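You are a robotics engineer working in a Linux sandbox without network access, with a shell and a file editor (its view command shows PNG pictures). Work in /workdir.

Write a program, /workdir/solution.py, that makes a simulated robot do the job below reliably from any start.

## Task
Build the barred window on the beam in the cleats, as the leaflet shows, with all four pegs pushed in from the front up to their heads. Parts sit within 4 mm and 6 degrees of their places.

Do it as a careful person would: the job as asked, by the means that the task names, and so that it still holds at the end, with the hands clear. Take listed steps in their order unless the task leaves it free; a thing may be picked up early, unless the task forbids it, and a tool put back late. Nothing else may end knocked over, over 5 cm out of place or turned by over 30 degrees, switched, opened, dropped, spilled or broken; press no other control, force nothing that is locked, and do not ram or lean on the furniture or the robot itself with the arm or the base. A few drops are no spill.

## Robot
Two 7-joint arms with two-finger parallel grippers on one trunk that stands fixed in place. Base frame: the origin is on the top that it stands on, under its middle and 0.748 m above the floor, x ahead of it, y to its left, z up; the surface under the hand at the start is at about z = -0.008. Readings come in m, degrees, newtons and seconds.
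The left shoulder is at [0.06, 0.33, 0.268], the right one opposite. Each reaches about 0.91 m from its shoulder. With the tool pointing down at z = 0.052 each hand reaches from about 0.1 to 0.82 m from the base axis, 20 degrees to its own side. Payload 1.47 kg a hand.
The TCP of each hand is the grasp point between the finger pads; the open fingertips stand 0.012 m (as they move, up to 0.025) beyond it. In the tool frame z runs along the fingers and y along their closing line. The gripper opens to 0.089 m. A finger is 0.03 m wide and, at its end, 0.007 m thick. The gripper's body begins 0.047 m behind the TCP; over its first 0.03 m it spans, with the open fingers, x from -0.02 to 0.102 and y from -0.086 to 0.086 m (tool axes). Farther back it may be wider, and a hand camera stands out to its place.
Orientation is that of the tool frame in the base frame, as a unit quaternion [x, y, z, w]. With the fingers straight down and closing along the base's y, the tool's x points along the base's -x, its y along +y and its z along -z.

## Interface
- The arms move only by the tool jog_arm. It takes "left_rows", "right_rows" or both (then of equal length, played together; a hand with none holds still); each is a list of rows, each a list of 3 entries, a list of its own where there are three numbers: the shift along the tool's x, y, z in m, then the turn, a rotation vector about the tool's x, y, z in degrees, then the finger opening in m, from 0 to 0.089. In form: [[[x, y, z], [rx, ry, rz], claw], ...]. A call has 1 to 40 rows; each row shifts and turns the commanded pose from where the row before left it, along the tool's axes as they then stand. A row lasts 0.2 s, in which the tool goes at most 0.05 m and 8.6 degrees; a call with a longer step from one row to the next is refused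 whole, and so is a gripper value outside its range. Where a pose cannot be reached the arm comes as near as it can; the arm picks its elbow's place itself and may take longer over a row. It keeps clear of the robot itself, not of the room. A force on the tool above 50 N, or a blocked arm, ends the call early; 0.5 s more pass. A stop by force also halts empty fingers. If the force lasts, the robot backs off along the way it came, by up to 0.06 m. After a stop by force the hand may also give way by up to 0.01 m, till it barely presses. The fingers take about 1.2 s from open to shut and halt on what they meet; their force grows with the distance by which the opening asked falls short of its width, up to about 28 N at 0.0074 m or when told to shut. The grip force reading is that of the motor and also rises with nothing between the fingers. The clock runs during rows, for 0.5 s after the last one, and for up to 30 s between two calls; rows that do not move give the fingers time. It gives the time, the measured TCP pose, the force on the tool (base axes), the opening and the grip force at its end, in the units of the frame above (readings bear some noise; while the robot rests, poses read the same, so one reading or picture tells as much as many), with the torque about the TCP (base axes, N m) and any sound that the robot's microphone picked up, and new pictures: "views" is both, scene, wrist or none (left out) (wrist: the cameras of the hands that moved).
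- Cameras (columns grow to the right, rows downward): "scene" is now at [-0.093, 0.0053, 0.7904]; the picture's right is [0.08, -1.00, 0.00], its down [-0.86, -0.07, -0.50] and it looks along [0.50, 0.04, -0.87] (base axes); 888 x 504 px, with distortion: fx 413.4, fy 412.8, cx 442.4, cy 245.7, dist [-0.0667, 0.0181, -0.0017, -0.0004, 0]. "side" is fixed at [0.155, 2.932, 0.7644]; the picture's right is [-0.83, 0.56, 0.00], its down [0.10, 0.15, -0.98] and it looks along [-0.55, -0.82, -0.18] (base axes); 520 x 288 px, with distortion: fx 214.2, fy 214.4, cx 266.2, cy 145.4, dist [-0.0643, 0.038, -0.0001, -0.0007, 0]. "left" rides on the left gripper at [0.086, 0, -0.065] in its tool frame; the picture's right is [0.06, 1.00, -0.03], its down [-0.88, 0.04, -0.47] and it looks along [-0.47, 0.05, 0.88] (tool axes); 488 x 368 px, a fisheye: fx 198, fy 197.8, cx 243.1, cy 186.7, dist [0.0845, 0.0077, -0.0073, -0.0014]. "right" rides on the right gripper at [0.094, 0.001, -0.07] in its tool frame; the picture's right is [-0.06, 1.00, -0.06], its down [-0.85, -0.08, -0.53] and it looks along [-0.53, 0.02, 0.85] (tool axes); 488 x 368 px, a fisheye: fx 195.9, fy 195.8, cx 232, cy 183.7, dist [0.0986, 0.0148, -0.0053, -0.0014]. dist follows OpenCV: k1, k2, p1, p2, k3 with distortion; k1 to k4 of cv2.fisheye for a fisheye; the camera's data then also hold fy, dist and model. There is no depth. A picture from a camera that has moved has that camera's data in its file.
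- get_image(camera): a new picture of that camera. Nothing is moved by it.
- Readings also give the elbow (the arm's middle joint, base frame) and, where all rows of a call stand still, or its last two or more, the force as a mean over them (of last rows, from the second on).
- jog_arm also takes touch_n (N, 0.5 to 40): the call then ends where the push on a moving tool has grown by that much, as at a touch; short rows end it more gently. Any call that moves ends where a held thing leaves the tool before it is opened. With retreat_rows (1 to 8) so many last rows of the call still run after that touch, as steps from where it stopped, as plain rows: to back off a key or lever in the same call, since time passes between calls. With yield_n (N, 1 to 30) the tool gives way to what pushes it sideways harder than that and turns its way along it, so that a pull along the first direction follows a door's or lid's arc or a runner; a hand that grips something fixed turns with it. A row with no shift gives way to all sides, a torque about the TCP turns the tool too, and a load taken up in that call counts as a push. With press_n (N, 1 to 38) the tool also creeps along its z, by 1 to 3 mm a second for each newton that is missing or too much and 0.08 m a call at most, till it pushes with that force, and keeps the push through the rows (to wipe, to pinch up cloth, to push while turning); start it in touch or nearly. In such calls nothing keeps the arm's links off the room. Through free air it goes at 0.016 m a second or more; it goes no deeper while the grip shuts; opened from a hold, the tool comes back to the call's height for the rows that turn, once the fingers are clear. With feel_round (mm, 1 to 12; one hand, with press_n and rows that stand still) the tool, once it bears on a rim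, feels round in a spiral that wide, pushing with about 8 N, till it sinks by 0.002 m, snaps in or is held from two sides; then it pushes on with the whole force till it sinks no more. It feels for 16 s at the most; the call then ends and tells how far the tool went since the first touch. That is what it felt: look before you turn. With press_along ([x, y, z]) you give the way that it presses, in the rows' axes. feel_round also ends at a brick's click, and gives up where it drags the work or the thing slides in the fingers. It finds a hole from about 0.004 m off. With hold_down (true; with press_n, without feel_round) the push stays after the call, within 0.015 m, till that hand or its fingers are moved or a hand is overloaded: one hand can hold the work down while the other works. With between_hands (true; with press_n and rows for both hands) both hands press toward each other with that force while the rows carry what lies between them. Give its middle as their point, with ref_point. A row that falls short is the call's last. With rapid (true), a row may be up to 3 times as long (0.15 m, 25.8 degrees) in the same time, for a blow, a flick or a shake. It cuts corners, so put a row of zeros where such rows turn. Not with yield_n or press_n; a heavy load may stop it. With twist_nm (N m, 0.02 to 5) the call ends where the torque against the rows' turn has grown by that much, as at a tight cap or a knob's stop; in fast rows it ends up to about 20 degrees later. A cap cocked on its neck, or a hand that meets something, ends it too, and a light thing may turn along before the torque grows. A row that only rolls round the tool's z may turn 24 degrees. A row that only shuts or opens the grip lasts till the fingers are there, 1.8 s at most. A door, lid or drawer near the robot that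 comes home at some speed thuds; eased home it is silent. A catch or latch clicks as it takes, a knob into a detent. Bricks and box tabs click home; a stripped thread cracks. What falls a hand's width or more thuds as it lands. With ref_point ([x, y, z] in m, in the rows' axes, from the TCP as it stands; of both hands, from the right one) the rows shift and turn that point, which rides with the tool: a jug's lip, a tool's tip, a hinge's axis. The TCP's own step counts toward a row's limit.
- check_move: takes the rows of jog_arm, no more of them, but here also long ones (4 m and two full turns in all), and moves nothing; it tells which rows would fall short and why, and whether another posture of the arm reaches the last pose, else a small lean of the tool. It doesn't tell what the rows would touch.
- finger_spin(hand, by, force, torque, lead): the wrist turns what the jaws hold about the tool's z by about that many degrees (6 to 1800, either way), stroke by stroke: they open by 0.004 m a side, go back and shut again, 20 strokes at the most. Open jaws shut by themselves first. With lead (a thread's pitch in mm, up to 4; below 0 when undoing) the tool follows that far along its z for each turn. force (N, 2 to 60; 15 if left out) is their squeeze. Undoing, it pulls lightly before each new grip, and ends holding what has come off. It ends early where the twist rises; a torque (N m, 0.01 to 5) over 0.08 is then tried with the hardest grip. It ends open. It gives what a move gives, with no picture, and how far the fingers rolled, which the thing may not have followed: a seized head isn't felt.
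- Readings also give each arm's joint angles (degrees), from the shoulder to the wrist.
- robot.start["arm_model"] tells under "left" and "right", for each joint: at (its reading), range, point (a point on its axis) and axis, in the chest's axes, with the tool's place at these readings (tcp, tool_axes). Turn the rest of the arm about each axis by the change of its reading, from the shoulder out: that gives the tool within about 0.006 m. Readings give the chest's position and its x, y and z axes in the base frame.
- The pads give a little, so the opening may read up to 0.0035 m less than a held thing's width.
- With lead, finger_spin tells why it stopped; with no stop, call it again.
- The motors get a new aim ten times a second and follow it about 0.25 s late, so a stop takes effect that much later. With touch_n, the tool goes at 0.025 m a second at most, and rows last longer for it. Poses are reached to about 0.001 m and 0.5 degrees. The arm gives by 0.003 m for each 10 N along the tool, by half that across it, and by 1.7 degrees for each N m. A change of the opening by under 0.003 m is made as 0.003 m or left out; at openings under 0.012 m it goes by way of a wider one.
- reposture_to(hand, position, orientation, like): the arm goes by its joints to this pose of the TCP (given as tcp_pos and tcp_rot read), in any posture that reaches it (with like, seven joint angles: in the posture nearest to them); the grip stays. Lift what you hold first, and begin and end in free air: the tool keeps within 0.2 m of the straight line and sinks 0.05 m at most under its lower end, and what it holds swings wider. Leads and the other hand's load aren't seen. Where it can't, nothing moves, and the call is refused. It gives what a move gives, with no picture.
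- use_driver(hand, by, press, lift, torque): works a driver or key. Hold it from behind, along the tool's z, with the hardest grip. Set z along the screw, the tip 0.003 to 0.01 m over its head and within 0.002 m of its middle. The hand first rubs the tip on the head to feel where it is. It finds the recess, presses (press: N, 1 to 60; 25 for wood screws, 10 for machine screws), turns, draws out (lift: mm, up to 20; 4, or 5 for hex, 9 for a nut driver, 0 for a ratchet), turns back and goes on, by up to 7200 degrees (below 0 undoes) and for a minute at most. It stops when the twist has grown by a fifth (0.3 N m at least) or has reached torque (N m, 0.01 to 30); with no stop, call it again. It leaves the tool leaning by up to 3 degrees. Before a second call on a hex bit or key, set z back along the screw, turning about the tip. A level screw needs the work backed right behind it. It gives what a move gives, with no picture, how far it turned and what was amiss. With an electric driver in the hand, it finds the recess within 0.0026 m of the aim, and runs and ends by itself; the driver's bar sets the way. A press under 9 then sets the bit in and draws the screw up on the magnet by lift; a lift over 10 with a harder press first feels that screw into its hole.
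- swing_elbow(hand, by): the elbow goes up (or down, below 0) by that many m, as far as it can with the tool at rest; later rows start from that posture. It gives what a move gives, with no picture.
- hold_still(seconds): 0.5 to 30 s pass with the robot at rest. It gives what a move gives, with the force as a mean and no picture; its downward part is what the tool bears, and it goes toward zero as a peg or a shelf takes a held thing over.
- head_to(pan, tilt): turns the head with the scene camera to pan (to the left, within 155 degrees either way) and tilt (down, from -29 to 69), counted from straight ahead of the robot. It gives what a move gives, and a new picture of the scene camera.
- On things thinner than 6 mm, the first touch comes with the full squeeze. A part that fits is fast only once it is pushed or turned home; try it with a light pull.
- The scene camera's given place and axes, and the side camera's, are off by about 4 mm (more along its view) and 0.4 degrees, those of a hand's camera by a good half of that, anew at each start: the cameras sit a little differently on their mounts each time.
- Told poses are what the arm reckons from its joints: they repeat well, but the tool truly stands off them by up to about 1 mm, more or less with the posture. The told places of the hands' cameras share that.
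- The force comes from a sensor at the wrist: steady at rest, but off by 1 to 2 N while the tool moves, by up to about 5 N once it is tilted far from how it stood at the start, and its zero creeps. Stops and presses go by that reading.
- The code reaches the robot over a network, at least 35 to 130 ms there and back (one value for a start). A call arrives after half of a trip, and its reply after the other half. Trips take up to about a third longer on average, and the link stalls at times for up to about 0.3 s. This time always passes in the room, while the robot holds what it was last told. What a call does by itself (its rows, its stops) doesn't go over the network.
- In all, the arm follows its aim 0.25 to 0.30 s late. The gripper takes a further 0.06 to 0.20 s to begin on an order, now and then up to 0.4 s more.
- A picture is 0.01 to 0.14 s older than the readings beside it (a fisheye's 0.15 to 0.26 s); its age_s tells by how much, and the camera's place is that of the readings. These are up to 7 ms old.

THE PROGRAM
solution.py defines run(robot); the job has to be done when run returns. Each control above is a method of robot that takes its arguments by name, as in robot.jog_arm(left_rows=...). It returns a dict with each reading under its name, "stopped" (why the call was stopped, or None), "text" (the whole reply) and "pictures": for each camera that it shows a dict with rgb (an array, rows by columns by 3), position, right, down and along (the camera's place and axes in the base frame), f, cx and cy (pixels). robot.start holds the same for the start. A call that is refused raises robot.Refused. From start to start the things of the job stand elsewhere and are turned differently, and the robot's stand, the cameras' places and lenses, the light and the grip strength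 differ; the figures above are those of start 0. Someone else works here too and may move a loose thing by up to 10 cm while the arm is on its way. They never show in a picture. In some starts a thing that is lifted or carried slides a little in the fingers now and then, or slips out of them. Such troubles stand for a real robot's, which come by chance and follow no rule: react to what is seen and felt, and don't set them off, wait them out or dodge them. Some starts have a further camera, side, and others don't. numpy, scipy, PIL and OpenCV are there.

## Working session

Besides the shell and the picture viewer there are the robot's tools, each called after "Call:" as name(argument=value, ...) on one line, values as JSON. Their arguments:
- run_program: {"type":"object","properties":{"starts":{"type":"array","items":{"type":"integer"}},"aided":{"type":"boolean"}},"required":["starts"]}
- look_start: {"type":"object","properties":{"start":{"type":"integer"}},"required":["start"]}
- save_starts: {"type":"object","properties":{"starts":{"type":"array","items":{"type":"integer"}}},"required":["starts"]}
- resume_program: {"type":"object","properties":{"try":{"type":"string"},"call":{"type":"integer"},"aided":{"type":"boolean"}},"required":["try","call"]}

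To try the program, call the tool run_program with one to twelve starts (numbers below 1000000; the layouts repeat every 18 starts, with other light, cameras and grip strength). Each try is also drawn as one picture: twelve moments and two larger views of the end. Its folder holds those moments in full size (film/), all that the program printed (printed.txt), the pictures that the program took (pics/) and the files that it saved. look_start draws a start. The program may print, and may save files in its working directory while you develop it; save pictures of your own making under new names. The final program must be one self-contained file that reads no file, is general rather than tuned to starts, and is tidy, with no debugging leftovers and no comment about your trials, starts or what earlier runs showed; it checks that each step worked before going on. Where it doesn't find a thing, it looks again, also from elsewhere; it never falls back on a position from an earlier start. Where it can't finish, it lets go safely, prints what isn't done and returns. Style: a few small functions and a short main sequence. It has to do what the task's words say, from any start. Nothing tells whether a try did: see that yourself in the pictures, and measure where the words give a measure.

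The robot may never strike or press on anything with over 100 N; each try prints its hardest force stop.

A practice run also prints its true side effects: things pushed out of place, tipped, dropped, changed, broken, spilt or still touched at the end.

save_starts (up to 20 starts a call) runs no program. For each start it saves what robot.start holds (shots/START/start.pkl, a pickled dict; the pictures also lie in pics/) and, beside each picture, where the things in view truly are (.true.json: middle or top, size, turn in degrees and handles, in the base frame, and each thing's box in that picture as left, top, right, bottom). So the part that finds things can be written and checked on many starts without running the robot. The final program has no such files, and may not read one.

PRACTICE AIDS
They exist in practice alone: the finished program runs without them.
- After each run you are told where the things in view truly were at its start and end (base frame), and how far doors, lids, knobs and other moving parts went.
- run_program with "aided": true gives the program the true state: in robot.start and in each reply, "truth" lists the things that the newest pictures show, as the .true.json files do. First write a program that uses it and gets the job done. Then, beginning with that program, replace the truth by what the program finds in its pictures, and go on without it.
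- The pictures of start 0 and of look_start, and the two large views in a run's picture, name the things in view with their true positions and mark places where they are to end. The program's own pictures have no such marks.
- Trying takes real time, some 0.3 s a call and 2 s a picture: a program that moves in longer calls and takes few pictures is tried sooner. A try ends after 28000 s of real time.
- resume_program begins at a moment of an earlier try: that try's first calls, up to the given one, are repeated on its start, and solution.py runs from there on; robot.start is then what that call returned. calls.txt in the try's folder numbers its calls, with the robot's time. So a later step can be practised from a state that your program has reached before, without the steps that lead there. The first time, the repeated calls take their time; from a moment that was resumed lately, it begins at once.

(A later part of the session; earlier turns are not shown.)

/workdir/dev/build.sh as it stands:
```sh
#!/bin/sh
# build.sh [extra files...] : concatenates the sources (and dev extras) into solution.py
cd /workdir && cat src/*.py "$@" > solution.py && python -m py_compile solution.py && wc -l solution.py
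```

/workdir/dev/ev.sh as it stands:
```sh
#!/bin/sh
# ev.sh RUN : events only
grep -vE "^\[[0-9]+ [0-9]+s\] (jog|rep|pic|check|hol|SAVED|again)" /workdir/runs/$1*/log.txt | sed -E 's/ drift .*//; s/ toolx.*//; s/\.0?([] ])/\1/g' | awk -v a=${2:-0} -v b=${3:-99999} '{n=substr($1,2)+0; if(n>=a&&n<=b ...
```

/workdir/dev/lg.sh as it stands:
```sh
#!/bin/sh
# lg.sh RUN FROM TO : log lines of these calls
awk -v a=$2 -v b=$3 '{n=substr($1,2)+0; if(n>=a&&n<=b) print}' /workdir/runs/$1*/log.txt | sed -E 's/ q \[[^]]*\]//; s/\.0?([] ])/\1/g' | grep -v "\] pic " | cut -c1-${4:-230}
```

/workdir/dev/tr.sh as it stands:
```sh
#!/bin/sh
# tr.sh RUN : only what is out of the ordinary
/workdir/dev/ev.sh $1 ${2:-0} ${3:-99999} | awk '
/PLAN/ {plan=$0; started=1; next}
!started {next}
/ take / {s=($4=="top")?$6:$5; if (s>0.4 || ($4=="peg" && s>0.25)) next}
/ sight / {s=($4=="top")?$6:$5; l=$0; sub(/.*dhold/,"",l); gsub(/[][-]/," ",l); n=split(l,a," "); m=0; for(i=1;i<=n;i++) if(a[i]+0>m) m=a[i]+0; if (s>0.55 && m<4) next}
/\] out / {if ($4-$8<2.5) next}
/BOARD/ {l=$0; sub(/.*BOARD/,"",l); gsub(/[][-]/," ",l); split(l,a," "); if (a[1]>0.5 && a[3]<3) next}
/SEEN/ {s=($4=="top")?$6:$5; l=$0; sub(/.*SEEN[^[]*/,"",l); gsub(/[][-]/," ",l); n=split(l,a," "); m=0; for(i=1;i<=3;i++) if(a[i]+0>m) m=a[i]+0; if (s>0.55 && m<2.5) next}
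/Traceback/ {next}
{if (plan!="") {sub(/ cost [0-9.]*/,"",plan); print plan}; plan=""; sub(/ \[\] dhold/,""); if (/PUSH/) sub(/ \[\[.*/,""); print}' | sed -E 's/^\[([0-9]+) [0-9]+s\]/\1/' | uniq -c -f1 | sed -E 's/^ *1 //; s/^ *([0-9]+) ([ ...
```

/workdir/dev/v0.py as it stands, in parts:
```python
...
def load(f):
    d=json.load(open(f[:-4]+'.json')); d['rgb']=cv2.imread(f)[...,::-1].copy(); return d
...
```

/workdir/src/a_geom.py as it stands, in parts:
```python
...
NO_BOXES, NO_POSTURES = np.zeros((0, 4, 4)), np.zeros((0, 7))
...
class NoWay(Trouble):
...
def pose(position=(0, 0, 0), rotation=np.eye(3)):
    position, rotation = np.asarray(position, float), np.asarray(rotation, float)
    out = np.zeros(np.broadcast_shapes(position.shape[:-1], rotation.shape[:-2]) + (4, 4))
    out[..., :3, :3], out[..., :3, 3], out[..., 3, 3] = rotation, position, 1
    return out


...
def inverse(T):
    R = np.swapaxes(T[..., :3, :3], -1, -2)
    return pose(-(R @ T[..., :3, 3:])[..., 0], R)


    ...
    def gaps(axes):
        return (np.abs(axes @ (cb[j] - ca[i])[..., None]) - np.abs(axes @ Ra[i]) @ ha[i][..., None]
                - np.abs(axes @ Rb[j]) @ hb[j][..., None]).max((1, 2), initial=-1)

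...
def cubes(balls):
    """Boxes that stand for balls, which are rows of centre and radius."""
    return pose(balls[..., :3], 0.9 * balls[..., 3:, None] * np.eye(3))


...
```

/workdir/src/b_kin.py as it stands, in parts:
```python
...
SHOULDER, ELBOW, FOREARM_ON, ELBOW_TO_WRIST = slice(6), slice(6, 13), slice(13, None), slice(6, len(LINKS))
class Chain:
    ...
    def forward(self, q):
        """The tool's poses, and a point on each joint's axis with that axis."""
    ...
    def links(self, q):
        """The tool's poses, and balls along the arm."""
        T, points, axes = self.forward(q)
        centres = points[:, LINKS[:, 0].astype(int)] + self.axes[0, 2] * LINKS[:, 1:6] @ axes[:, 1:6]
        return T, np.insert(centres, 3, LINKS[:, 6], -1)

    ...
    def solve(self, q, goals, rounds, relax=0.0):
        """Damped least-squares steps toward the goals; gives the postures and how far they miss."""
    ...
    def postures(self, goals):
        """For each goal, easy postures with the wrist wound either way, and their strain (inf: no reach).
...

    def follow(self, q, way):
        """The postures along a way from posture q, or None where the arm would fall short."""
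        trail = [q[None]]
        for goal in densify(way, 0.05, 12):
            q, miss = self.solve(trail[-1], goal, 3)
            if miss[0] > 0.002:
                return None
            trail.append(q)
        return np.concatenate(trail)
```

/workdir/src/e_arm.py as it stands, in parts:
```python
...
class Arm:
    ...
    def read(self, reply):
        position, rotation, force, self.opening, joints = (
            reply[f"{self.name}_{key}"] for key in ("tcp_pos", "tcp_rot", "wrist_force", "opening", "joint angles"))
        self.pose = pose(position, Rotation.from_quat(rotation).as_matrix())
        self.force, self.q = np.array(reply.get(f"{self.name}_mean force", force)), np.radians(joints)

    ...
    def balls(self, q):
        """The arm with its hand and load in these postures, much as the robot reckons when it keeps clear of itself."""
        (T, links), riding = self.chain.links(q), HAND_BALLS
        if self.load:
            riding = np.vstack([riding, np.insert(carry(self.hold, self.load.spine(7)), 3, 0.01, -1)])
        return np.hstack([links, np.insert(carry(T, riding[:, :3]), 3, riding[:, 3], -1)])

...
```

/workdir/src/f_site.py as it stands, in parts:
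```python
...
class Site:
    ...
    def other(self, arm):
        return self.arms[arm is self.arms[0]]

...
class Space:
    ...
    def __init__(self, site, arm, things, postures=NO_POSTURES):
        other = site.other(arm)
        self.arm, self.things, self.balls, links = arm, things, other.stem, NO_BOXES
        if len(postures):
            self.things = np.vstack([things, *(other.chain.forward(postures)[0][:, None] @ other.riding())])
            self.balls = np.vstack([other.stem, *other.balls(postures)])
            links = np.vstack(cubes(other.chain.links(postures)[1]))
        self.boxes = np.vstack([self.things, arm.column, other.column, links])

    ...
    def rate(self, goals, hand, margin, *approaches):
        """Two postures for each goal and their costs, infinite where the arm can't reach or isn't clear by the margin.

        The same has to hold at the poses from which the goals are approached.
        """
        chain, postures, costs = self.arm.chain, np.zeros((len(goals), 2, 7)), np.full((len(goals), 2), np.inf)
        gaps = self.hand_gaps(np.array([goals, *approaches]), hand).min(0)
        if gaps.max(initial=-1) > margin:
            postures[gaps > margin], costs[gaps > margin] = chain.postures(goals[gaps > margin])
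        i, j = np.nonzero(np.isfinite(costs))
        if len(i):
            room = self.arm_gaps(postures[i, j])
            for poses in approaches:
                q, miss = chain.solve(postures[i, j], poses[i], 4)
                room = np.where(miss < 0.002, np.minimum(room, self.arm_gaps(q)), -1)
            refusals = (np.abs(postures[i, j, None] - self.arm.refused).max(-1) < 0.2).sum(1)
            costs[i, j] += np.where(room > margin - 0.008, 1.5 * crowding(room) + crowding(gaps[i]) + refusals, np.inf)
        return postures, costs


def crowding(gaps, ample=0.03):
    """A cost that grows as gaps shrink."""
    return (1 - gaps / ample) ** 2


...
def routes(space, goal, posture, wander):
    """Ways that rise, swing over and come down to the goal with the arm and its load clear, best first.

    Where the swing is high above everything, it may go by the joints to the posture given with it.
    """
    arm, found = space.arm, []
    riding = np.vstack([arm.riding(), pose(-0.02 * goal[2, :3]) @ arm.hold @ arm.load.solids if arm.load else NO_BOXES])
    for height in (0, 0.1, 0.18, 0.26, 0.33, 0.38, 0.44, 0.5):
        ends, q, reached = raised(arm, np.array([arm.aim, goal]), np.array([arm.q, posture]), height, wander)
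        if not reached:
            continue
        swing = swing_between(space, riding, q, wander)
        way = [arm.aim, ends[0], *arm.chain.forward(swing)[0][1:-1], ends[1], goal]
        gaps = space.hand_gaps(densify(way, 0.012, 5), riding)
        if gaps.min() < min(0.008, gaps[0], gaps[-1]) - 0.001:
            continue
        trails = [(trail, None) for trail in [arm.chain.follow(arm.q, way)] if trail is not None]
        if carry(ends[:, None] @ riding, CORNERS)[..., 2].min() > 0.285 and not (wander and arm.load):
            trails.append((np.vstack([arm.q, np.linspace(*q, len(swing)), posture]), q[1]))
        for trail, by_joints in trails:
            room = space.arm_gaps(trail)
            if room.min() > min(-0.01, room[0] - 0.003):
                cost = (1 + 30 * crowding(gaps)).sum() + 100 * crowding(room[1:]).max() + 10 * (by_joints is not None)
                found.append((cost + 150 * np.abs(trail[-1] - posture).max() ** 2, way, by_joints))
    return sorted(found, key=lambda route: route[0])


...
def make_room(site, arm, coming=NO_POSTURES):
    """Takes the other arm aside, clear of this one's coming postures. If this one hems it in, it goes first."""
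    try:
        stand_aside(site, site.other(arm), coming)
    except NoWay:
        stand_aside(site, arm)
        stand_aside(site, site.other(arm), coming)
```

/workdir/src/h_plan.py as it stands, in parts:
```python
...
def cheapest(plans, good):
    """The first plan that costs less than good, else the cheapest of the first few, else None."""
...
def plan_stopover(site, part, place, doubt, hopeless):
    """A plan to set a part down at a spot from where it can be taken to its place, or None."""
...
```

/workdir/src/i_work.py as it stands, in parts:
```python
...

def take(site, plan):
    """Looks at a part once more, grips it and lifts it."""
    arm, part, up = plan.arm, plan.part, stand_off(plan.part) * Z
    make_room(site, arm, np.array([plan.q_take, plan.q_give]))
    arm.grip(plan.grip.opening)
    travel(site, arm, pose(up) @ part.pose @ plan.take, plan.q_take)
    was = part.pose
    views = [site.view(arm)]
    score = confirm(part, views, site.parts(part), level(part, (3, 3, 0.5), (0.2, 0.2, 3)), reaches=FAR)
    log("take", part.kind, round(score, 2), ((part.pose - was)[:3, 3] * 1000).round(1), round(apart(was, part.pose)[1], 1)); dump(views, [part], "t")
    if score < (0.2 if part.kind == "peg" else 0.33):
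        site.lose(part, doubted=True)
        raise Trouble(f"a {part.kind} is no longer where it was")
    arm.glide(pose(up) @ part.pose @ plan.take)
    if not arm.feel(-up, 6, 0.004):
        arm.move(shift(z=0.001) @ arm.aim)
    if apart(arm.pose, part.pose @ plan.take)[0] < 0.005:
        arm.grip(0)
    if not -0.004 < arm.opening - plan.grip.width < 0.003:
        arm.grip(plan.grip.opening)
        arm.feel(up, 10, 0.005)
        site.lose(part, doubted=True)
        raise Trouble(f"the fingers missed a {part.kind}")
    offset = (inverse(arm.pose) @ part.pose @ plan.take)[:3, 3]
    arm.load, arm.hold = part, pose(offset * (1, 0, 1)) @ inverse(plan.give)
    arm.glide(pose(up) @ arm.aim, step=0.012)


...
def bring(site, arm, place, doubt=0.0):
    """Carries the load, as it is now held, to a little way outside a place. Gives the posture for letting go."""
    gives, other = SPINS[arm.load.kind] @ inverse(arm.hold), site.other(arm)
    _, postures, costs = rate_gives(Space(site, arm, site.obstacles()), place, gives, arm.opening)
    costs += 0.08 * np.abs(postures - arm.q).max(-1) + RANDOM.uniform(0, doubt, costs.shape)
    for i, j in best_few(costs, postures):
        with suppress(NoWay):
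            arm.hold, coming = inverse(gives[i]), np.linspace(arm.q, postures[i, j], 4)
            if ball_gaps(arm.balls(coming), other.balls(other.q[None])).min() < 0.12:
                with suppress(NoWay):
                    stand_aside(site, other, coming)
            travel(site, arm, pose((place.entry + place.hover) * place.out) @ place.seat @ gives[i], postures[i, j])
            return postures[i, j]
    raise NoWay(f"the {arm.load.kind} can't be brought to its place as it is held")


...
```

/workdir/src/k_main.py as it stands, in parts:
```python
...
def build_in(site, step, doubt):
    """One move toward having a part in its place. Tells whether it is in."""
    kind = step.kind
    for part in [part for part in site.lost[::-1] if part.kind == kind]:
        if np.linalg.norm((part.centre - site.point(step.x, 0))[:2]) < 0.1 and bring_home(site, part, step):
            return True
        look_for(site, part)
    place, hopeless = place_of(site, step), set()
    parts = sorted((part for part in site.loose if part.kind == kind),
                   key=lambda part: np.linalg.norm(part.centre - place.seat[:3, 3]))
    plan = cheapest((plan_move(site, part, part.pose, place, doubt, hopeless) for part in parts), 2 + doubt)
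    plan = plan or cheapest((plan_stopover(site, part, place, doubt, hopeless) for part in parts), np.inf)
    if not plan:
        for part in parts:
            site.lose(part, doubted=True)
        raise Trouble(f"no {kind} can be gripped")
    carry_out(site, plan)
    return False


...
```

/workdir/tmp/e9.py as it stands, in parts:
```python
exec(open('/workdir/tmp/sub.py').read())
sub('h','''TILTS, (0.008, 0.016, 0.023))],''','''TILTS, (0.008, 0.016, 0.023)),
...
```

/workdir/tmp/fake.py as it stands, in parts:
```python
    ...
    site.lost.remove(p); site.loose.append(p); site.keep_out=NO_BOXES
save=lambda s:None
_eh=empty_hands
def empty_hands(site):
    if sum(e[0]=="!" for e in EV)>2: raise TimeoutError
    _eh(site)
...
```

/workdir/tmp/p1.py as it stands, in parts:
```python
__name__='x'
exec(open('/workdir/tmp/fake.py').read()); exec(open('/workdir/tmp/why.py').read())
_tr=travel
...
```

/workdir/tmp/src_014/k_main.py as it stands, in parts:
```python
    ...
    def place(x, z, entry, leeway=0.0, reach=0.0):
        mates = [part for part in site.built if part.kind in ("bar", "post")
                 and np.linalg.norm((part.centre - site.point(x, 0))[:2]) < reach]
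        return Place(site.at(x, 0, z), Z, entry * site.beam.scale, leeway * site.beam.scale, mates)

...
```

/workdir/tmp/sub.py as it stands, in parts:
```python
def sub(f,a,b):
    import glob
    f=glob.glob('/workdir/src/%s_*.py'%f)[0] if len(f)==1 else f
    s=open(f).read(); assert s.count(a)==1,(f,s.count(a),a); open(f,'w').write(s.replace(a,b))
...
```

```bash
cd /workdir && cat tmp/sub.py && cat > tmp/e1.py <<'EOF'
exec(open('/workdir/tmp/sub.py').read())
sub('f',"links = np.vstack(cubes(other.chain.links(postures)[1]))","links = np.vstack(cubes(other.balls(postures)[:, ELBOW_TO_WRIST]))")
sub('f',"crowding(gaps[i]) + refusals,","crowding(gaps[i]) + 2 * refusals,")
sub('f',"""    arm, found = space.arm, []
    riding = np.vstack([arm.riding(), pose(-0.02 * goal[2, :3]) @ arm.hold @ arm.load.solids if arm.load else NO_BOXES])
""","""    arm, riding, found = space.arm, space.arm.riding(), []
    if arm.load and arm.load.kind != "peg":  # a load may sag in the fingers
        riding = np.vstack([riding, pose(-0.02 * goal[2, :3]) @ arm.hold @ arm.load.solids])
""")
sub('b','''    def follow(self, q, way):''','''    def shifted(self, q, by):
        """The posture near q that shifts the tool by that much."""
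        return self.solve(q[None], pose(by) @ self.forward(q[None])[0], 6)[0][0]

    def follow(self, q, way):''')
sub('i',"""    make_room(site, arm, np.array([plan.q_take, plan.q_give]))
""","""    make_room(site, arm, np.vstack([plan.q_take, delivery(arm, arm.chain.shifted(plan.q_take, up), plan.q_give, plan.place)]))
""")
sub('i','''def take(site, plan):''','''def delivery(arm, start, end, place):
    """Some postures that an arm passes on its way to a place, where it has the posture end."""
    return np.vstack([np.linspace(start, arm.chain.shifted(end, (place.entry + place.hover) * place.out), 4), end])


def take(site, plan):''')
sub('i',"inverse(gives[i]), np.linspace(arm.q, postures[i, j], 4)","inverse(gives[i]), delivery(arm, arm.q, postures[i, j], place)")
sub('k',"""    plan = plan or cheapest((plan_stopover(site, part, place, doubt, hopeless) for part in parts), np.inf)
""","""    if not plan or plan.cost > 6 + 2 * doubt:
        stopover = cheapest((plan_stopover(site, part, place, doubt, hopeless) for part in parts), np.inf)
        plan = cheapest([plan, stopover], 0)
""")
EOF
python tmp/e1.py && dev/build.sh dev/hook.py && export OMP_NUM_THREADS=1 && (python tmp/fake.py 1 2 16 > tmp/fa.txt 2>&1 & python tmp/fake.py 4 17 > tmp/fb.txt 2>&1; wait; cat tmp/fa.txt tmp/fb.txt)
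```

```text
def sub(f,a,b):
    import glob
    f=glob.glob('/workdir/src/%s_*.py'%f)[0] if len(f)==1 else f
    s=open(f).read(); assert s.count(a)==1,(f,s.count(a),a); open(f,'w').write(s.replace(a,b))
def redef(f,name,new):
    import glob,re
    f=glob.glob('/workdir/src/%s_*.py'%f)[0]; s=open(f).read()
    m=re.search(r'^( *)def %s\(.*?(?=\n+(?:\1|)(?! )\S|\n*\Z)'%name,s,re.S|re.M); assert m,name
    open(f,'w').write(s[:m.start()]+new.strip('\n')+s[m.end():])
1795 solution.py
1 n=19: | 2ba L1.9(0,0)stop L0.4(0,0) NOWAY right | 8co R1.6(1,0)xxxx | 15pe L10.5(26,25,g2.2)stop L8.0(13,12)stop R7.3(10,12)stop L7.3(1,0)stop !no peg can be gripped L5.2(52,52,g1.3) NOWAY left NOWAY left FAIL | 16pe L5.6(52,52,g1.3) NO WATCHER NO WATCHER poorview7.0 | 18pe R2.8(12,12) NOWAY left rx r 177s
2 n=19: | 2ba L1.8(1,0)stop L0.6(1,0) STOP | 3ba L0.3(0,0)x NOWAY right | 12co R1.2(2,0)x NOWAY left | 13st R1.7(1,0)xx | 17pe L2.4(13,12)xxx | 18pe R2.9(13,12)x 82s
16 n=19: | 7ba L0.2(1,0) NOWAY rightxxxxxxxx NOWAY rightxx | 15pe L4.2(20,20)xx | 16pe R4.2(51,52,g1.3)xxx NOWAY leftxxxxx NOWAY leftx NOWAY left | 17pe R3.9(13,12) | 18pe R5.4(26,25,g2.2) 118s
4 n=19: | 2ba L1.8(0,0)stop L0.4(1,0) NOWAY right | 3ba L0.3(0,0) NOWAY right | 5ba L0.3(1,0)xx | 11co L1.7(17,15)x | 15pe L6.1(52,52,g1.9)x NOWAY left NOWAY right NOWAY right NOWAY right NOWAY right NO WATCHER NOWAY right NOWAY right NOWAY right NOWAY right NO WATCHER NOWAY right NOWAY right NOWAY right NOWAY right NO WATCHERxxxxxxxxx NOWAY rightxxxxxxxx NOWAY rightxxxxxxxx NOWAY rightxxxxxxxx NOWAY rightxxxxxxxxxx rx | 16pe R7.4(6,0)stopx NOWAY right NOWAY right !the peg can't be brought to its place as it is held NOWAY right R8.2(12,12)stopx FAIL | 17pe R1.8(0,0)xxx 201s
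17 n=19: | 3ba L0.2(0,0) NOWAY right | 8co L1.6(3,0)x | 11co L1.2(2,0) rx rx rx rx rx rx NOWAY left | 15pe L4.9(50,52,g1.3)xx NOWAY left NOWAY left !the peg can't be brought to its place as it is held L4.5(20,20)xxxxx rx NOWAY rightxxxxxx NOWAY rightxxx NOWAY right rx | 16pe R3.7(13,12) NOWAY right NOWAY rightx NOWAY right NOWAY right | 17pe L3.6(12,12) NOWAY right NOWAY right NOWAY right NOWAY right NOWAY left !there is no free way L4.2(17,12) | 18pe R2.6(1,0)xxxx 159s
```

```bash
cd /workdir && cat >> tmp/fake_patch.txt <<'EOF'
EOF
python - <<'EOF'
exec(open('/workdir/tmp/sub.py').read())
sub('/workdir/tmp/fake.py',"save=lambda s:None","""save=lambda s:None
_sd=set_down
def set_down(site,arm,place):
    p=_sd(site,arm,place); p.pose=place.seat; return p""")
EOF
dev/build.sh dev/hook.py
```

```text
1795 solution.py
```

Call:
run_program(starts=[49,55])

```text
start 49: the program ran to its end; ended at 1904 s after 1346 calls; force stops 0; side effects: none; picture: runs/027_start49/film.png
truly, at the start (base frame, m): teak window post middle [0.378, -0.187, 0.1], turned 20.0 degrees; teak window post middle [0.419, -0.308, 0.1], turned -53.0 degrees; grey window bar middle [0.316, 0.427, 0.095], turned -161.0 degrees; grey window bar middle [0.377, 0.421, 0.095], turned -30.0 degrees; grey window bar middle [0.438, 0.414, 0.095], turned 152.0 degrees; grey window bar middle [0.309, 0.361, 0.095], turned -140.0 degrees; grey window bar middle [0.37, 0.355, 0.095], turned 148.0 degrees; grey window bar middle [0.431, 0.349, 0.095], turned 51.0 degrees; black bar collar middle [0.112, -0.12, 0.013], turned -4.0 degrees; black bar collar middle [0.214, -0.106, 0.021], turned -131.0 degrees; black tie strap middle [0.508, 0.184, 0.016], turned 86.0 degrees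; black bar collar middle [0.229, -0.331, 0.021], turned -146.0 degrees; black bar collar middle [0.287, -0.275, 0.021], turned 80.0 degrees; black tie strap middle [0.481, -0.101, 0.016], turned -98.0 degrees; teak top beam middle [0.417, 0.061, 0.019], turned 87.0 degrees; bamboo peg middle [0.278, 0.156, 0.008], turned -93.0 degrees
truly, at the end (base frame, m): teak window post middle [0.355, 0.214, 0.109], turned 84.0 degrees; teak window post middle [0.322, -0.098, 0.109], turned -96.0 degrees; grey window bar middle [0.35, 0.16, 0.108], turned -125.0 degrees; grey window bar middle [0.336, 0.075, 0.108], turned 69.0 degrees; grey window bar middle [0.341, 0.116, 0.108], turned 129.0 degrees; grey window bar middle [0.337, 0.039, 0.108], turned -141.0 degrees; grey window bar middle [0.326, -0.061, 0.125], turned 99.0 degrees; grey window bar middle [0.333, -0.002, 0.108], turned 39.0 degrees; black bar collar middle [0.328, -0.043, 0.06], turned 32.0 degrees; black bar collar middle [0.35, 0.16, 0.059], turned -56.0 degrees; black tie strap middle [0.17, 0.064, -0.005], turned 79.0 degrees; black bar collar middle [0.229, -0.331, 0.021], turned -146.0 degrees; black bar collar middle [0.287, -0.275, 0.021], turned 80.0 degrees; black tie strap middle [0.426, -0.417, -0.005], turned -159.0 degrees; teak top beam middle [0.291, 0.685, 0.011], turned -174.0 degrees; bamboo peg middle [0.278, 0.156, 0.008], turned -93.0 degrees
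globals().get("LIMIT", 700): raise RuntimeError("no progress")
                                                                             ^^^^^^^^^^^^^^^^^^^^^^^^^^^^^^^^^
RuntimeError: no progress

built 10 calls 1346 robot 1904s real 2295s cpu 264s

start 55: the program ran to its end; ended at 1724 s after 934 calls; force stops 0; side effects: none; picture: runs/027_start55/film.png
truly, at the start (base frame, m): teak window post middle [0.471, -0.131, 0.022], turned -158.0 degrees; teak window post middle [0.347, -0.284, 0.013], turned -72.0 degrees; grey window bar middle [0.209, 0.535, 0.1], turned 138.0 degrees; grey window bar middle [0.271, 0.536, 0.1], turned 149.0 degrees; grey window bar middle [0.334, 0.537, 0.1], turned -171.0 degrees; grey window bar middle [0.21, 0.468, 0.1], turned 156.0 degrees; grey window bar middle [0.272, 0.469, 0.1], turned -47.0 degrees; grey window bar middle [0.335, 0.47, 0.1], turned 96.0 degrees; black bar collar middle [0.198, -0.049, 0.025], turned 160.0 degrees; black bar collar middle [0.082, -0.033, 0.017], turned 142.0 degrees; black tie strap middle [0.435, 0.317, 0.021], turned 87.0 degrees; black bar collar middle [0.179, -0.242, 0.025], turned 72.0 degrees; black bar collar middle [0.265, -0.187, 0.025], turned 132.0 degrees; black tie strap middle [0.441, 0.024, 0.021], turned -90.0 degrees; teak top beam middle [0.375, 0.17, 0.023], turned 86.0 degrees; bamboo peg middle [0.202, 0.255, 0.012], turned -102.0 degrees
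truly, at the end (base frame, m): teak window post middle [0.28, 0.007, 0.115], turned -88.0 degrees; teak window post middle [0.275, 0.324, 0.115], turned 91.0 degrees; grey window bar middle [0.276, 0.227, 0.114], turned 106.0 degrees; grey window bar middle [0.273, 0.182, 0.114], turned 76.0 degrees; grey window bar middle [0.411, 0.244, 0.01], turned 180.0 degrees; grey window bar middle [0.278, 0.145, 0.114], turned 160.0 degrees; grey window bar middle [0.279, 0.062, 0.114], turned 46.0 degrees; grey window bar middle [0.279, 0.104, 0.114], turned 79.0 degrees; black bar collar middle [0.198, -0.05, 0.025], turned 160.0 degrees; black bar collar middle [0.082, -0.033, 0.017], turned 142.0 degrees; black tie strap middle [0.435, 0.317, 0.021], turned 87.0 degrees; black bar collar middle [0.179, -0.242, 0.025], turned 72.0 degrees; black bar collar middle [0.266, -0.187, 0.025], turned 132.0 degrees; black tie strap middle [0.441, 0.024, 0.021], turned -90.0 degrees; teak top beam middle [0.266, 0.72, 0.015], turned 178.0 degrees; bamboo peg middle [0.202, 0.254, 0.012], turned -102.0 degrees
globals().get("LIMIT", 700): raise RuntimeError("no progress")
                                                                             ^^^^^^^^^^^^^^^^^^^^^^^^^^^^^^^^^
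RuntimeError: no progress

built 7 calls 934 robot 1724s real 1868s cpu 519s
```

```bash
cd /workdir; sed -i 's/(jog|rep|pic|check|hol|SAVED|again)/(jog|rep|pic|check|hol|SAVED|again|goto)/' dev/ev.sh; dev/tr.sh 027_start49 | head -70; echo ------; dev/tr.sh 027_start55 | head -60
```

```text
124 PLAN post right from [.356 .12 .098] to [.156 0 .109] tilts 0 0
163 NOWAY left [16 33 4 107 63 82 -142] [.015 .03]
258 PLAN bar left from [-.297 -.062 .094] to [.02 0 .109] tilts 0 0
276 NOWAY right [83 11 -1 124 -50 64 -51] [.03 .03]
294 out 19.6 of 20 goal 0 7
317 PLAN bar left from [-.364 -.001 .095] to [-.02 0 .109] tilts 0 0
342 sight bar .66 [.1 1.2 -43] [.4 1.8 0]
357 sight bar .59 [-2.1 -.7 29.1] [.8 -1.3 -0]
423 PLAN bar left from [-.364 -.061 .097] to [-.102 0 .109] tilts 0 0
448 sight bar .8 [-2.3 .3 5.7] [.2 .5 0]
462 out 19 of 20 goal 0 7
474 sight bar .65 [.6 -.1 -6.1] [-1.6 .3 -0]
477 sight bar .53 [-.7 -.4 -3.8] [-2.4 1.2 0]
488 out 25.9 of 20 goal 0 8
499 sight bar .5 [21.9 -.9 -18.4] [-.3 2.5 -.1]
512 sight bar .45 [-9.8 -1.7 3.6] [1 2.3 -.3]
516 sight bar .59 [-12.8 1.4 13.2] [1.3 -7 -.2]
532 sight bar .74 [1.1 1 -4.1] [1.6 -1.6 -0]
535 sight bar .64 [-0 .1 -22.6] [.3 .2 -0]
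535 TROUBLE a bar would not go in
556 locate bar .6 [-.611 .791 .021 -.486 -.046 -.003]
566 locate bar .64 [.621 -.784 -.004 -.487 -.046 -.003]
566 PLAN bar left from [-.487 -.046 -.003] to [-.102 0 .109] tilts 2 90
574 TROUBLE the arm was stopped on its way
590 locate bar .6 [-.602 .799 .008 -.474 -.05 -.003]
599 locate bar .63 [.608 -.794 .001 -.475 -.05 -.003]
680 PLAN collar left from [.202 -.207 .012] to [.102 0 .059] tilts 7 0
699 sight collar .56 [-3 -1 -.6] [-.3 5.7 0]
707 sight collar .56 [-1.1 .1 .6] [-0 4.2 0]
710 sight collar .65 [-7.9 .7 6.9] [.4 0 -.2]
724 out 157.4 of 161 goal 98 8
736 sight collar .58 [7.1 -.9 -4.3] [-.9 -3.7 .2]
750 PLAN strap right from [.144 .159 .015] to [0 0 .082] tilts 1 0
815 out 96.5 of 120 goal 51 9
833 sight strap .69 [-6.9 .2 -.2] [1.5 17.9 -.2]
864 out 118.7 of 120 goal 69 11
893 out 118.9 of 120 goal 69 12
922 out 119.1 of 120 goal 69 13
923 TROUBLE a strap would not go in
952 locate strap .57 [-.039 .046 .998 .397 .195 .002]
961 locate strap .65 [.015 -.069 -.997 .397 .196 .002]
961 PLAN strap right from [-.143 .155 .015] to [0 0 .082] tilts 1 0
995 out 118.5 of 120 goal 51 9
1027 out 119.8 of 120 goal 54 10
1056 out 116.6 of 120 goal 51 11
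1085 out 119 of 120 goal 51 12
1114 out 120 of 120 goal 54 13
1115 TROUBLE a strap would not go in
1143 locate strap .56 [.007 .123 -.992 .013 -.168 -.006]
1158 locate strap .69 [-.002 -.016 1 .013 -.168 -.006]
1158 PLAN strap right from [.397 .196 .002] to [0 0 .082] tilts 4 0
1197 out 118.8 of 120 goal 48 9
1229 out 119.7 of 120 goal 51 10
1261 out 118.6 of 120 goal 48 11
1293 out 118.6 of 120 goal 51 12
1322 out 119.4 of 120 goal 51 13
1323 TROUBLE a strap would not go in
1340 locate strap .63 [.021 .009 -1 .463 .136 -.007]
------
125 PLAN post left from [.3 .19 .017] to [.159 -0 .111] tilts 30 60
144 sight post .8 [-3.5 -.4 19.5] [.7 -15.1 .4]
189 PLAN bar left from [-.303 0 .097] to [.103 -0 .111] tilts 0 0
197 TROUBLE the arm was stopped on its way
211 locate bar .5 [-.008 -.007 -1 -.303 -0 .131]
223 locate bar .49 [-.004 -.004 -1 -.303 0 .128]
223 locate bar .49 [.004 .003 1 -.303 .001 .128]
235 locate bar .47 [-.005 -.001 -1 -.303 .001 .128]
274 locate bar .46 [-1 -.025 -.002 -.136 .252 -.002]
288 locate bar .42 [1 .028 -.002 -.137 .253 -.002]
288 locate bar .51 [.4 .461 .792 -.696 -.345 .069]
300 locate bar .26 [.036 .056 -.998 -.8 -.476 .12]
300 PLAN bar left from [-.303 0 .128] to [.103 -0 .111] tilts 0 0
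313 NOWAY right [91 6 -0 132 -49 66 -46] [.03 .013]
317 sight bar .69 [-.9 .7 32.3] [.6 .9 -0]
325 sight bar .74 [-9.1 .4 -49.2] [.5 8.5 -0]
334 sight bar .72 [3.7 -.5 32.9] [-.5 -9 0]
360 out 21 of 20 goal 0 10
386 SEEN bar .76 [-.8 .7 2.5] [-.6 -.2 -0]
386 PLAN bar left from [-.303 .063 .097] to [.062 -0 .111] tilts 0 0
407 NOWAY right [91 11 -1 122 -46 65 -53] [.03 .016]
469 PLAN bar left from [-.371 0 .097] to [-.021 -0 .111] tilts 0 0
478 take bar .38 [.5 .2 -0] .2
508 PLAN bar left from [-.371 .063 .096] to [-.062 -0 .111] tilts 0 0
520 TROUBLE the arm was stopped on its way
533 SEEN bar .15 [.8 1.9 4.3] [-1.2 .2 -0]
550 locate bar .58 [-1 .014 -.007 -.076 .135 .004]
559 locate bar .65 [1 -.014 .006 -.076 .135 .005]
559 PLAN bar left from [-.371 -.062 .097] to [-.062 -0 .111] tilts 0 0
579 sight bar .66 [-4.8 1.6 .5] [.4 1.8 -.1]
582 sight bar .66 [14.5 .5 -41.5] [.1 -.3 0]
594 sight bar .69 [-9.8 -.3 34.9] [-.9 1.8 0]
628 TROUBLE no bar can be gripped
645 locate bar .55 [1 -.01 .011 -.076 .135 .004]
657 locate bar .55 [-1 .017 .001 -.076 .136 .006]
657 TROUBLE no bar can be gripped
666 locate bar .56 [-1 .013 -.005 -.075 .136 .004]
675 locate bar .53 [1 -.013 .011 -.075 .136 .005]
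675 locate bar .53 [1 -.013 .012 -.075 .136 .005]
684 locate bar .53 [-1 .015 -.004 -.076 .136 .006]
726 locate bar .54 [1 -.018 -.002 -.076 .136 .006]
746 locate bar .54 [1 -.015 .005 -.076 .136 .006]
746 locate bar .43 [1 .029 -.004 -.137 .252 -.001]
755 locate bar .42 [-1 -.029 .001 -.057 .254 -0]
755 TROUBLE no bar can be gripped
764 locate bar .53 [1 -.013 .007 -.076 .136 .004]
774 locate bar .53 [1 -.013 .005 -.076 .136 .005]
774 locate bar .53 [-1 .013 -.006 -.076 .136 .005]
783 locate bar .52 [1 -.014 .005 -.076 .136 .006]
825 locate bar .52 [.016 -.494 -.87 -.224 .293 .076]
839 locate bar .42 [-1 -.027 .002 -.137 .253 -.002]
839 locate bar .46 [-.115 -.75 -.652 -.493 -.374 .079]
851 locate bar .23 [1 .002 -.004 -.523 -.395 -.004]
851 TROUBLE no bar can be gripped
863 locate bar .55 [-1 .014 -.003 -.075 .136 .004]
875 locate bar .57 [-1 .015 -.003 -.075 .136 .005]
875 TROUBLE no bar can be gripped
884 locate bar .54 [1 -.015 .003 -.075 .135 .003]
893 locate bar .55 [1 -.014 .004 -.076 .136 .006]
893 TROUBLE no bar can be gripped
```

```bash
cd /workdir && cat dev/q.sh dev/show.py dev/crop.py; dev/q.sh 027_start49 270 360 | cut -c1-170
```

```text
#!/bin/sh
# q.sh RUN FROM TO : moves with joint angles
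awk -v a=$2 -v b=$3 '{n=substr($1,2)+0; if(n>=a&&n<=b) print}' /workdir/runs/$1*/log.txt | grep -v "\] pic \|locate" | sed -E "s/ e \[.* w / w/; s/^\[([0-9]+) [0-9]+s\]/\1/; s/\.0?([] ])/\1/g; s/ hand would fall short//; s/the arm would //; s/ of the arm reaches the last pose//; s/ reaches the last pose from here//" | cut -c1-${4:-190}
# show.py scale cols dumps...
exec(open('/workdir/dev/lib.py').read())
ims=[]
for f in sys.argv[3:]:
    views,parts,allp,tools=load_dump(f)
    ims+=[overlay(v,parts,float(sys.argv[1])) for v in views]
sheet(ims,int(sys.argv[2]))
# crop.py zoom W H cols dumps... : crops round the first part of each dump
exec(open('/workdir/dev/lib.py').read())
def crops(views,parts,k,w,h,plain=False,at=None):
    ims=[]
    for v in views:
        uv=v.project(carry(parts[0].pose,parts[0].spine(1)) if at is None else at[None])[0][0]
        for ps in ([[]] if plain else [])+[parts]:
            im=cv2.rotate(overlay(v,ps,k,gamma=0.7),cv2.ROTATE_180); im=cv2.rotate(cv2.getRectSubPix(im,(w,h),tuple(map(float,uv*k))),cv2.ROTATE_180)
            cv2.putText(im,'%s %s'%(v.picture.get('n',''),v.arm.name),(5,18),0,0.6,(0,255,255),2); ims.append(im)
    return ims
if __name__=='__main__':
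    k,w,h,cols=map(int,sys.argv[1:5]); ims=[]
    for f in sys.argv[5:]:
        views,parts,allp,tools=load_dump(f); ims+=crops(views,parts,k,w,h)
    sheet(ims,cols)
270 jog left 1 p [-297.7 -61.4 161.3] t0 w10.9 q [-7 -42 0 164 0 59 -103]
271 jog left 8 p [-297.7 -61.8 251.3] t0 w10.9 q [-7 -47 0 151 0 76 -104]
273 jog left 6 p [-298.3 -62.3 499.6] t0 w10.9 q [-7 -32 0 100 0 112 -104]
274 rep left 0 p [22.1 -0.3 499.2] t0 w10.9 q [44 -5 3 77 0 108 -50]
276 jog left 9 p [21 0.4 227.1] t0 w10.9 q [42 -13 4 130 1 62 -50]
276 goto right 0.3 1 439 396
276 NOWAY right [83 11 -1 124 -50 64 -51] [0.03 0.03]
276 goto right 0.4 1 439 396
278 jog right 28 p [25.1 90 148.9] t44 w55.7 q [36 29 -10 96 40 85 43]
280 sight bar 0.7 [] dhold [1.1 0.2 -0.2] [-0.3 -0.5 -0] drift [[0 0 0]]
281 jog left 3 p [18.9 0.1 202.9] t0 w10.9 q [42 -12 4 134 1 58 -50]
283 sight bar 0.74 [] dhold [-0.2 0.6 0.1] [-0.3 -0.1 -0] drift [[0 0 0]]
284 jog left 3 p [20 1.1 203.2] t1 w10.9 q [42 -12 4 134 1 57 -50]
285 jog left 15 {'touch_n': 4} p [20.4 1.5 195.3] t1 w10.9 q [42 -11 4 135 1 56 -50] stopped in row 7 (left hand): TOUCH
286 jog left 1 {'touch_n': 40} p [20.7 1.7 195.3] t1 w10.9 q [42 -11 4 135 1 56 -50]
287 jog left 1 {'touch_n': 40} p [20.6 1.2 195.3] t1 w10.9 q [42 -11 4 135 1 55 -50]
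288 jog left 1 {'touch_n': 40} p [20.6 1.1 195.3] t1 w10.9 q [42 -11 4 135 1 55 -50]
289 jog left 1 {'touch_n': 40} p [21.9 1.2 195.1] t1 w10.9 q [42 -11 4 135 1 56 -50]
290 jog left 1 {'touch_n': 40} p [21.3 -0.7 195] t2 w10.9 q [42 -12 4 135 1 55 -50]
291 jog left 1 {'touch_n': 40} p [20.9 1 195] t1 w10.9 q [42 -12 4 135 1 55 -50]
292 jog left 1 {'touch_n': 40} p [22.1 1.2 195.2] t1 w10.9 q [42 -11 4 135 1 56 -50]
293 jog left 1 {'touch_n': 40} p [21.5 -0.5 195.1] t2 w10.9 q [42 -12 4 135 1 55 -50]
294 jog left 1 {'touch_n': 40} p [21.2 -0.5 195.1] t1 w10.9 q [42 -12 4 135 1 55 -50]
294 out 19.6 of 20 goal 0 7
295 jog left 2 p [19.7 0.8 202.9] t1 w10.9 q [42 -12 4 134 1 57 -50]
295 goto right 0 0 103 165
297 jog right 19 p [517 170.7 368.9] t0 w55.7 q [15 -13 -30 105 -7 86 6]
299 jog left 6 p [19.6 0.3 227] t1 w10.9 q [42 -14 4 131 1 61 -50]
299 goto right 0.1 0.9 459 421
301 jog right 38 p [10.8 -93.3 155.7] t43 w55.7 q [68 0 15 136 -53 58 -55]
303 sight bar 0.81 [] dhold [-0.3 -0.6 -0.2] [0.8 -0.3 -0] drift [[0 0 0]]
304 jog left 3 p [19.9 -1.2 203.1] t1 w10.9 q [42 -12 4 134 2 58 -51]
306 sight bar 0.77 [] dhold [0.7 0 -0.3] [0.3 -0.3 -0] drift [[0 0 0]]
307 jog left 3 p [18.9 -1.5 202.8] t1 w10.9 q [42 -12 4 134 2 58 -52]
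308 jog left 15 {'touch_n': 4} p [19.8 -0.9 174.7] t1 w10.9 q [42 -10 4 137 2 52 -52]
309 jog left 1 {'touch_n': 40} p [19.9 -0.9 174.7] t1 w10.9 q [42 -10 4 137 2 52 -52]
309 out -0.3 of 20 goal 0 8
310 jog left 1 p [20.2 -1.1 174.7] t1 w18.5 q [42 -10 4 136 2 53 -52]
311 jog left 12 p [19.8 -1.4 277.7] t1 w18.5 q [41 -15 4 124 2 70 -52]
311 goto left 0.2 0.1 1235 912
313 jog left 22 p [-32.7 36.9 210.1] t43 w18.5 q [25 12 -5 109 28 94 34]
314 goto right 0.1 0.2 1106 733
316 jog right 8 p [50.8 -56 229.5] t35 w55.7 q [69 -22 1 146 -43 47 -90]
317 SEEN bar 0.77 [0.1 -0.3 -1.2] [-0.4 -0.2 -0]
317 SAVED 5
317 SAVED 5
317 PLAN bar left cost 0.2 from [-0.364 -0.001 0.095] to [-0.02 0 0.109] tilts 0 0 toolx [1 -0 -0] [-14 -23 -2 151 -1 52 -36] [41 -14 0 141 0 53 -54]
317 goto right 0 0 106 169
319 jog right 3 p [50.8 -55.9 329.1] t35 w55.7 q [71 -28 1 135 -35 61 -102]
320 rep right 0 p [517.8 171.3 367.6] t0 w55.7 q [-17 -11 -3 106 0 85 -60]
322 jog right 3 p [517.3 171.4 367.6] t0 w55.7 q [-17 -11 -3 106 0 85 -60]
323 jog left 1 p [-32.6 37 210.3] t43 w24.4 q [26 12 -5 109 28 94 34]
325 jog left 3 p [-33 37.2 329.4] t43 w24.4 q [24 8 -5 95 29 110 42]
326 rep left 0 p [-364.3 -1.1 329] t0 w24.4 q [-13 -29 -2 128 -1 82 -36]
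328 jog left 4 p [-364 -0.7 251.4] t0 w24.4 q [-13 -29 -2 140 -1 69 -36]
329 take bar 0.41 [0.7 -0.5 -0] 0.3
330 jog left 1 p [-364 -0.7 251.7] t0 w24.4 q [-13 -29 -2 140 -1 69 -36]
331 jog left 23 {'touch_n': 6} p [-363.7 0.2 161.9] t0 w24.4 q [-13 -23 -3 150 -2 52 -36]
332 jog left 1 p [-363.7 0.2 162] t0 w11.2 q [-13 -23 -3 151 -2 52 -36]
333 jog left 8 p [-363.3 -0.8 251.8] t0 w11.2 q [-12 -29 -3 140 -2 69 -35]
335 jog left 6 p [-363.9 -0.2 498.9] t0 w11.2 q [-11 -19 -3 90 -1 109 -36]
336 rep left 0 p [-19.4 -0.3 499.6] t0 w11.2 q [41 -10 1 82 0 108 -54]
338 jog left 9 p [-20.1 -0.2 227.5] t0 w11.2 q [39 -18 2 135 1 63 -55]
338 goto right 0.1 0.9 443 428
340 jog right 38 p [4 -90.1 142.6] t44 w55.7 q [25 29 67 118 -60 91 -32]
342 sight bar 0.66 [] dhold [0.1 1.2 -43] [0.4 1.8 0] drift [[0 0 0]]
342 goto right 0 0 108 173
344 jog right 37 p [516.9 172.1 367] t0 w55.7 q [-20 -11 0 106 0 85 0]
346 jog left 5 p [-20 0.1 438.6] t0 w11.2 q [38 -16 2 98 1 98 -55]
347 rep left 0 p [-18.6 -0.1 439.5] t2 w11.2 q [36 -17 4 100 2 96 139]
349 jog left 8 p [-16.6 1.6 195.4] t3 w10.9 q [37 -17 5 140 3 54 138]
350 jog left 3 p [-19.7 -0.2 182.3] t3 w10.9 q [36 -16 5 142 3 52 138]
350 goto right 0.1 1.5 312 285
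352 jog right 2 p [505.1 180.5 417.1] t0 w55.7 q [-19 -8 1 94 0 94 2]
353 rep right 0 p [66 -96.7 375.2] t39 w55.7 q [78 -20 6 120 -36 88 -78]
355 jog right 7 p [57.1 -99.7 164.1] t39 w55.7 q [74 -7 8 141 -44 60 -56]
357 sight bar 0.59 [] dhold [-2.1 -0.7 29.1] [0.8 -1.3 -0] drift [[0 0 0]]
357 goto right 0 0 110 177
359 jog right 28 p [517.6 171 367.5] t0 w55.7 q [37 -18 -47 105 -13 87 -48]
```

```bash
cd /workdir && cat dev/f.sh; dev/f.sh 027_start49 280 309 | cut -c1-150; cd runs/027_start49; python ../../dev/crop.py 3 450 560 4 v_0342.pkl v_0357.pkl
```

```text
#!/bin/sh
# f.sh RUN FROM TO : short move log
/workdir/dev/lg.sh $1 $2 $3 | sed -E "s/\{'touch_n': ([0-9]+)\}/T\1/; s/ e \[[^]]*\] \[[^]]*\]//; s/ M \[[^]]*\]//; s/^\[([0-9]+) [0-9]+s\]/\1/; s/ stopped in row.*TOUCH/ TOUCH/; s/jog //" | cut -c1-${4:-120}
280 sight bar 0.7 [] dhold [1.1 0.2 -0.2] [-0.3 -0.5 -0] drift [[0 0 0]]
281 left 3 p [18.9 0.1 202.9] t0 F [0.2 0 -1.1] w 10.9
283 sight bar 0.74 [] dhold [-0.2 0.6 0.1] [-0.3 -0.1 -0] drift [[0 0 0]]
284 left 3 p [20 1.1 203.2] t1 F [-0.1 -0 -1.1] w 10.9
285 left 15 T4 p [20.4 1.5 195.3] t1 F [0.3 -0.3 0.6] w 10.9 TOUCH
286 left 1 T40 p [20.7 1.7 195.3] t1 F [-0.4 -1.1 4.9] w 10.9
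287 left 1 T40 p [20.6 1.2 195.3] t1 F [0.1 -0.3 3.8] w 10.9
288 left 1 T40 p [20.6 1.1 195.3] t1 F [-0.1 -0.7 5.2] w 10.9
289 left 1 T40 p [21.9 1.2 195.1] t1 F [-0.5 -0.9 5.6] w 10.9
290 left 1 T40 p [21.3 -0.7 195] t2 F [0.2 0.6 4.4] w 10.9
291 left 1 T40 p [20.9 1 195] t1 F [0.3 -0.7 6.4] w 10.9
292 left 1 T40 p [22.1 1.2 195.2] t1 F [-0.4 -1.1 7.2] w 10.9
293 left 1 T40 p [21.5 -0.5 195.1] t2 F [0.5 0.9 4.2] w 10.9
294 left 1 T40 p [21.2 -0.5 195.1] t1 F [0.1 0.2 0.6] w 10.9
294 out 19.6 of 20 goal 0 7
295 left 2 p [19.7 0.8 202.9] t1 F [0.1 -0.2 -1.4] w 10.9
295 goto right 0 0 103 165
297 right 19 p [517 170.7 368.9] t0 F [0.4 0.3 0.5] w 55.7
299 left 6 p [19.6 0.3 227] t1 F [-0.1 0.1 -1] w 10.9
299 goto right 0.1 0.9 459 421
301 right 38 p [10.8 -93.3 155.7] t43 F [0.5 0.5 0.5] w 55.7
303 sight bar 0.81 [] dhold [-0.3 -0.6 -0.2] [0.8 -0.3 -0] drift [[0 0 0]]
304 left 3 p [19.9 -1.2 203.1] t1 F [-0.1 0.1 -1.2] w 10.9
306 sight bar 0.77 [] dhold [0.7 0 -0.3] [0.3 -0.3 -0] drift [[0 0 0]]
307 left 3 p [18.9 -1.5 202.8] t1 F [0 -0.1 -1.1] w 10.9
308 left 15 T4 p [19.8 -0.9 174.7] t1 F [0.2 1.1 -1.2] w 10.9
309 left 1 T40 p [19.9 -0.9 174.7] t1 F [-0.1 0.9 -1.1] w 10.9
309 out -0.3 of 20 goal 0 8
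```

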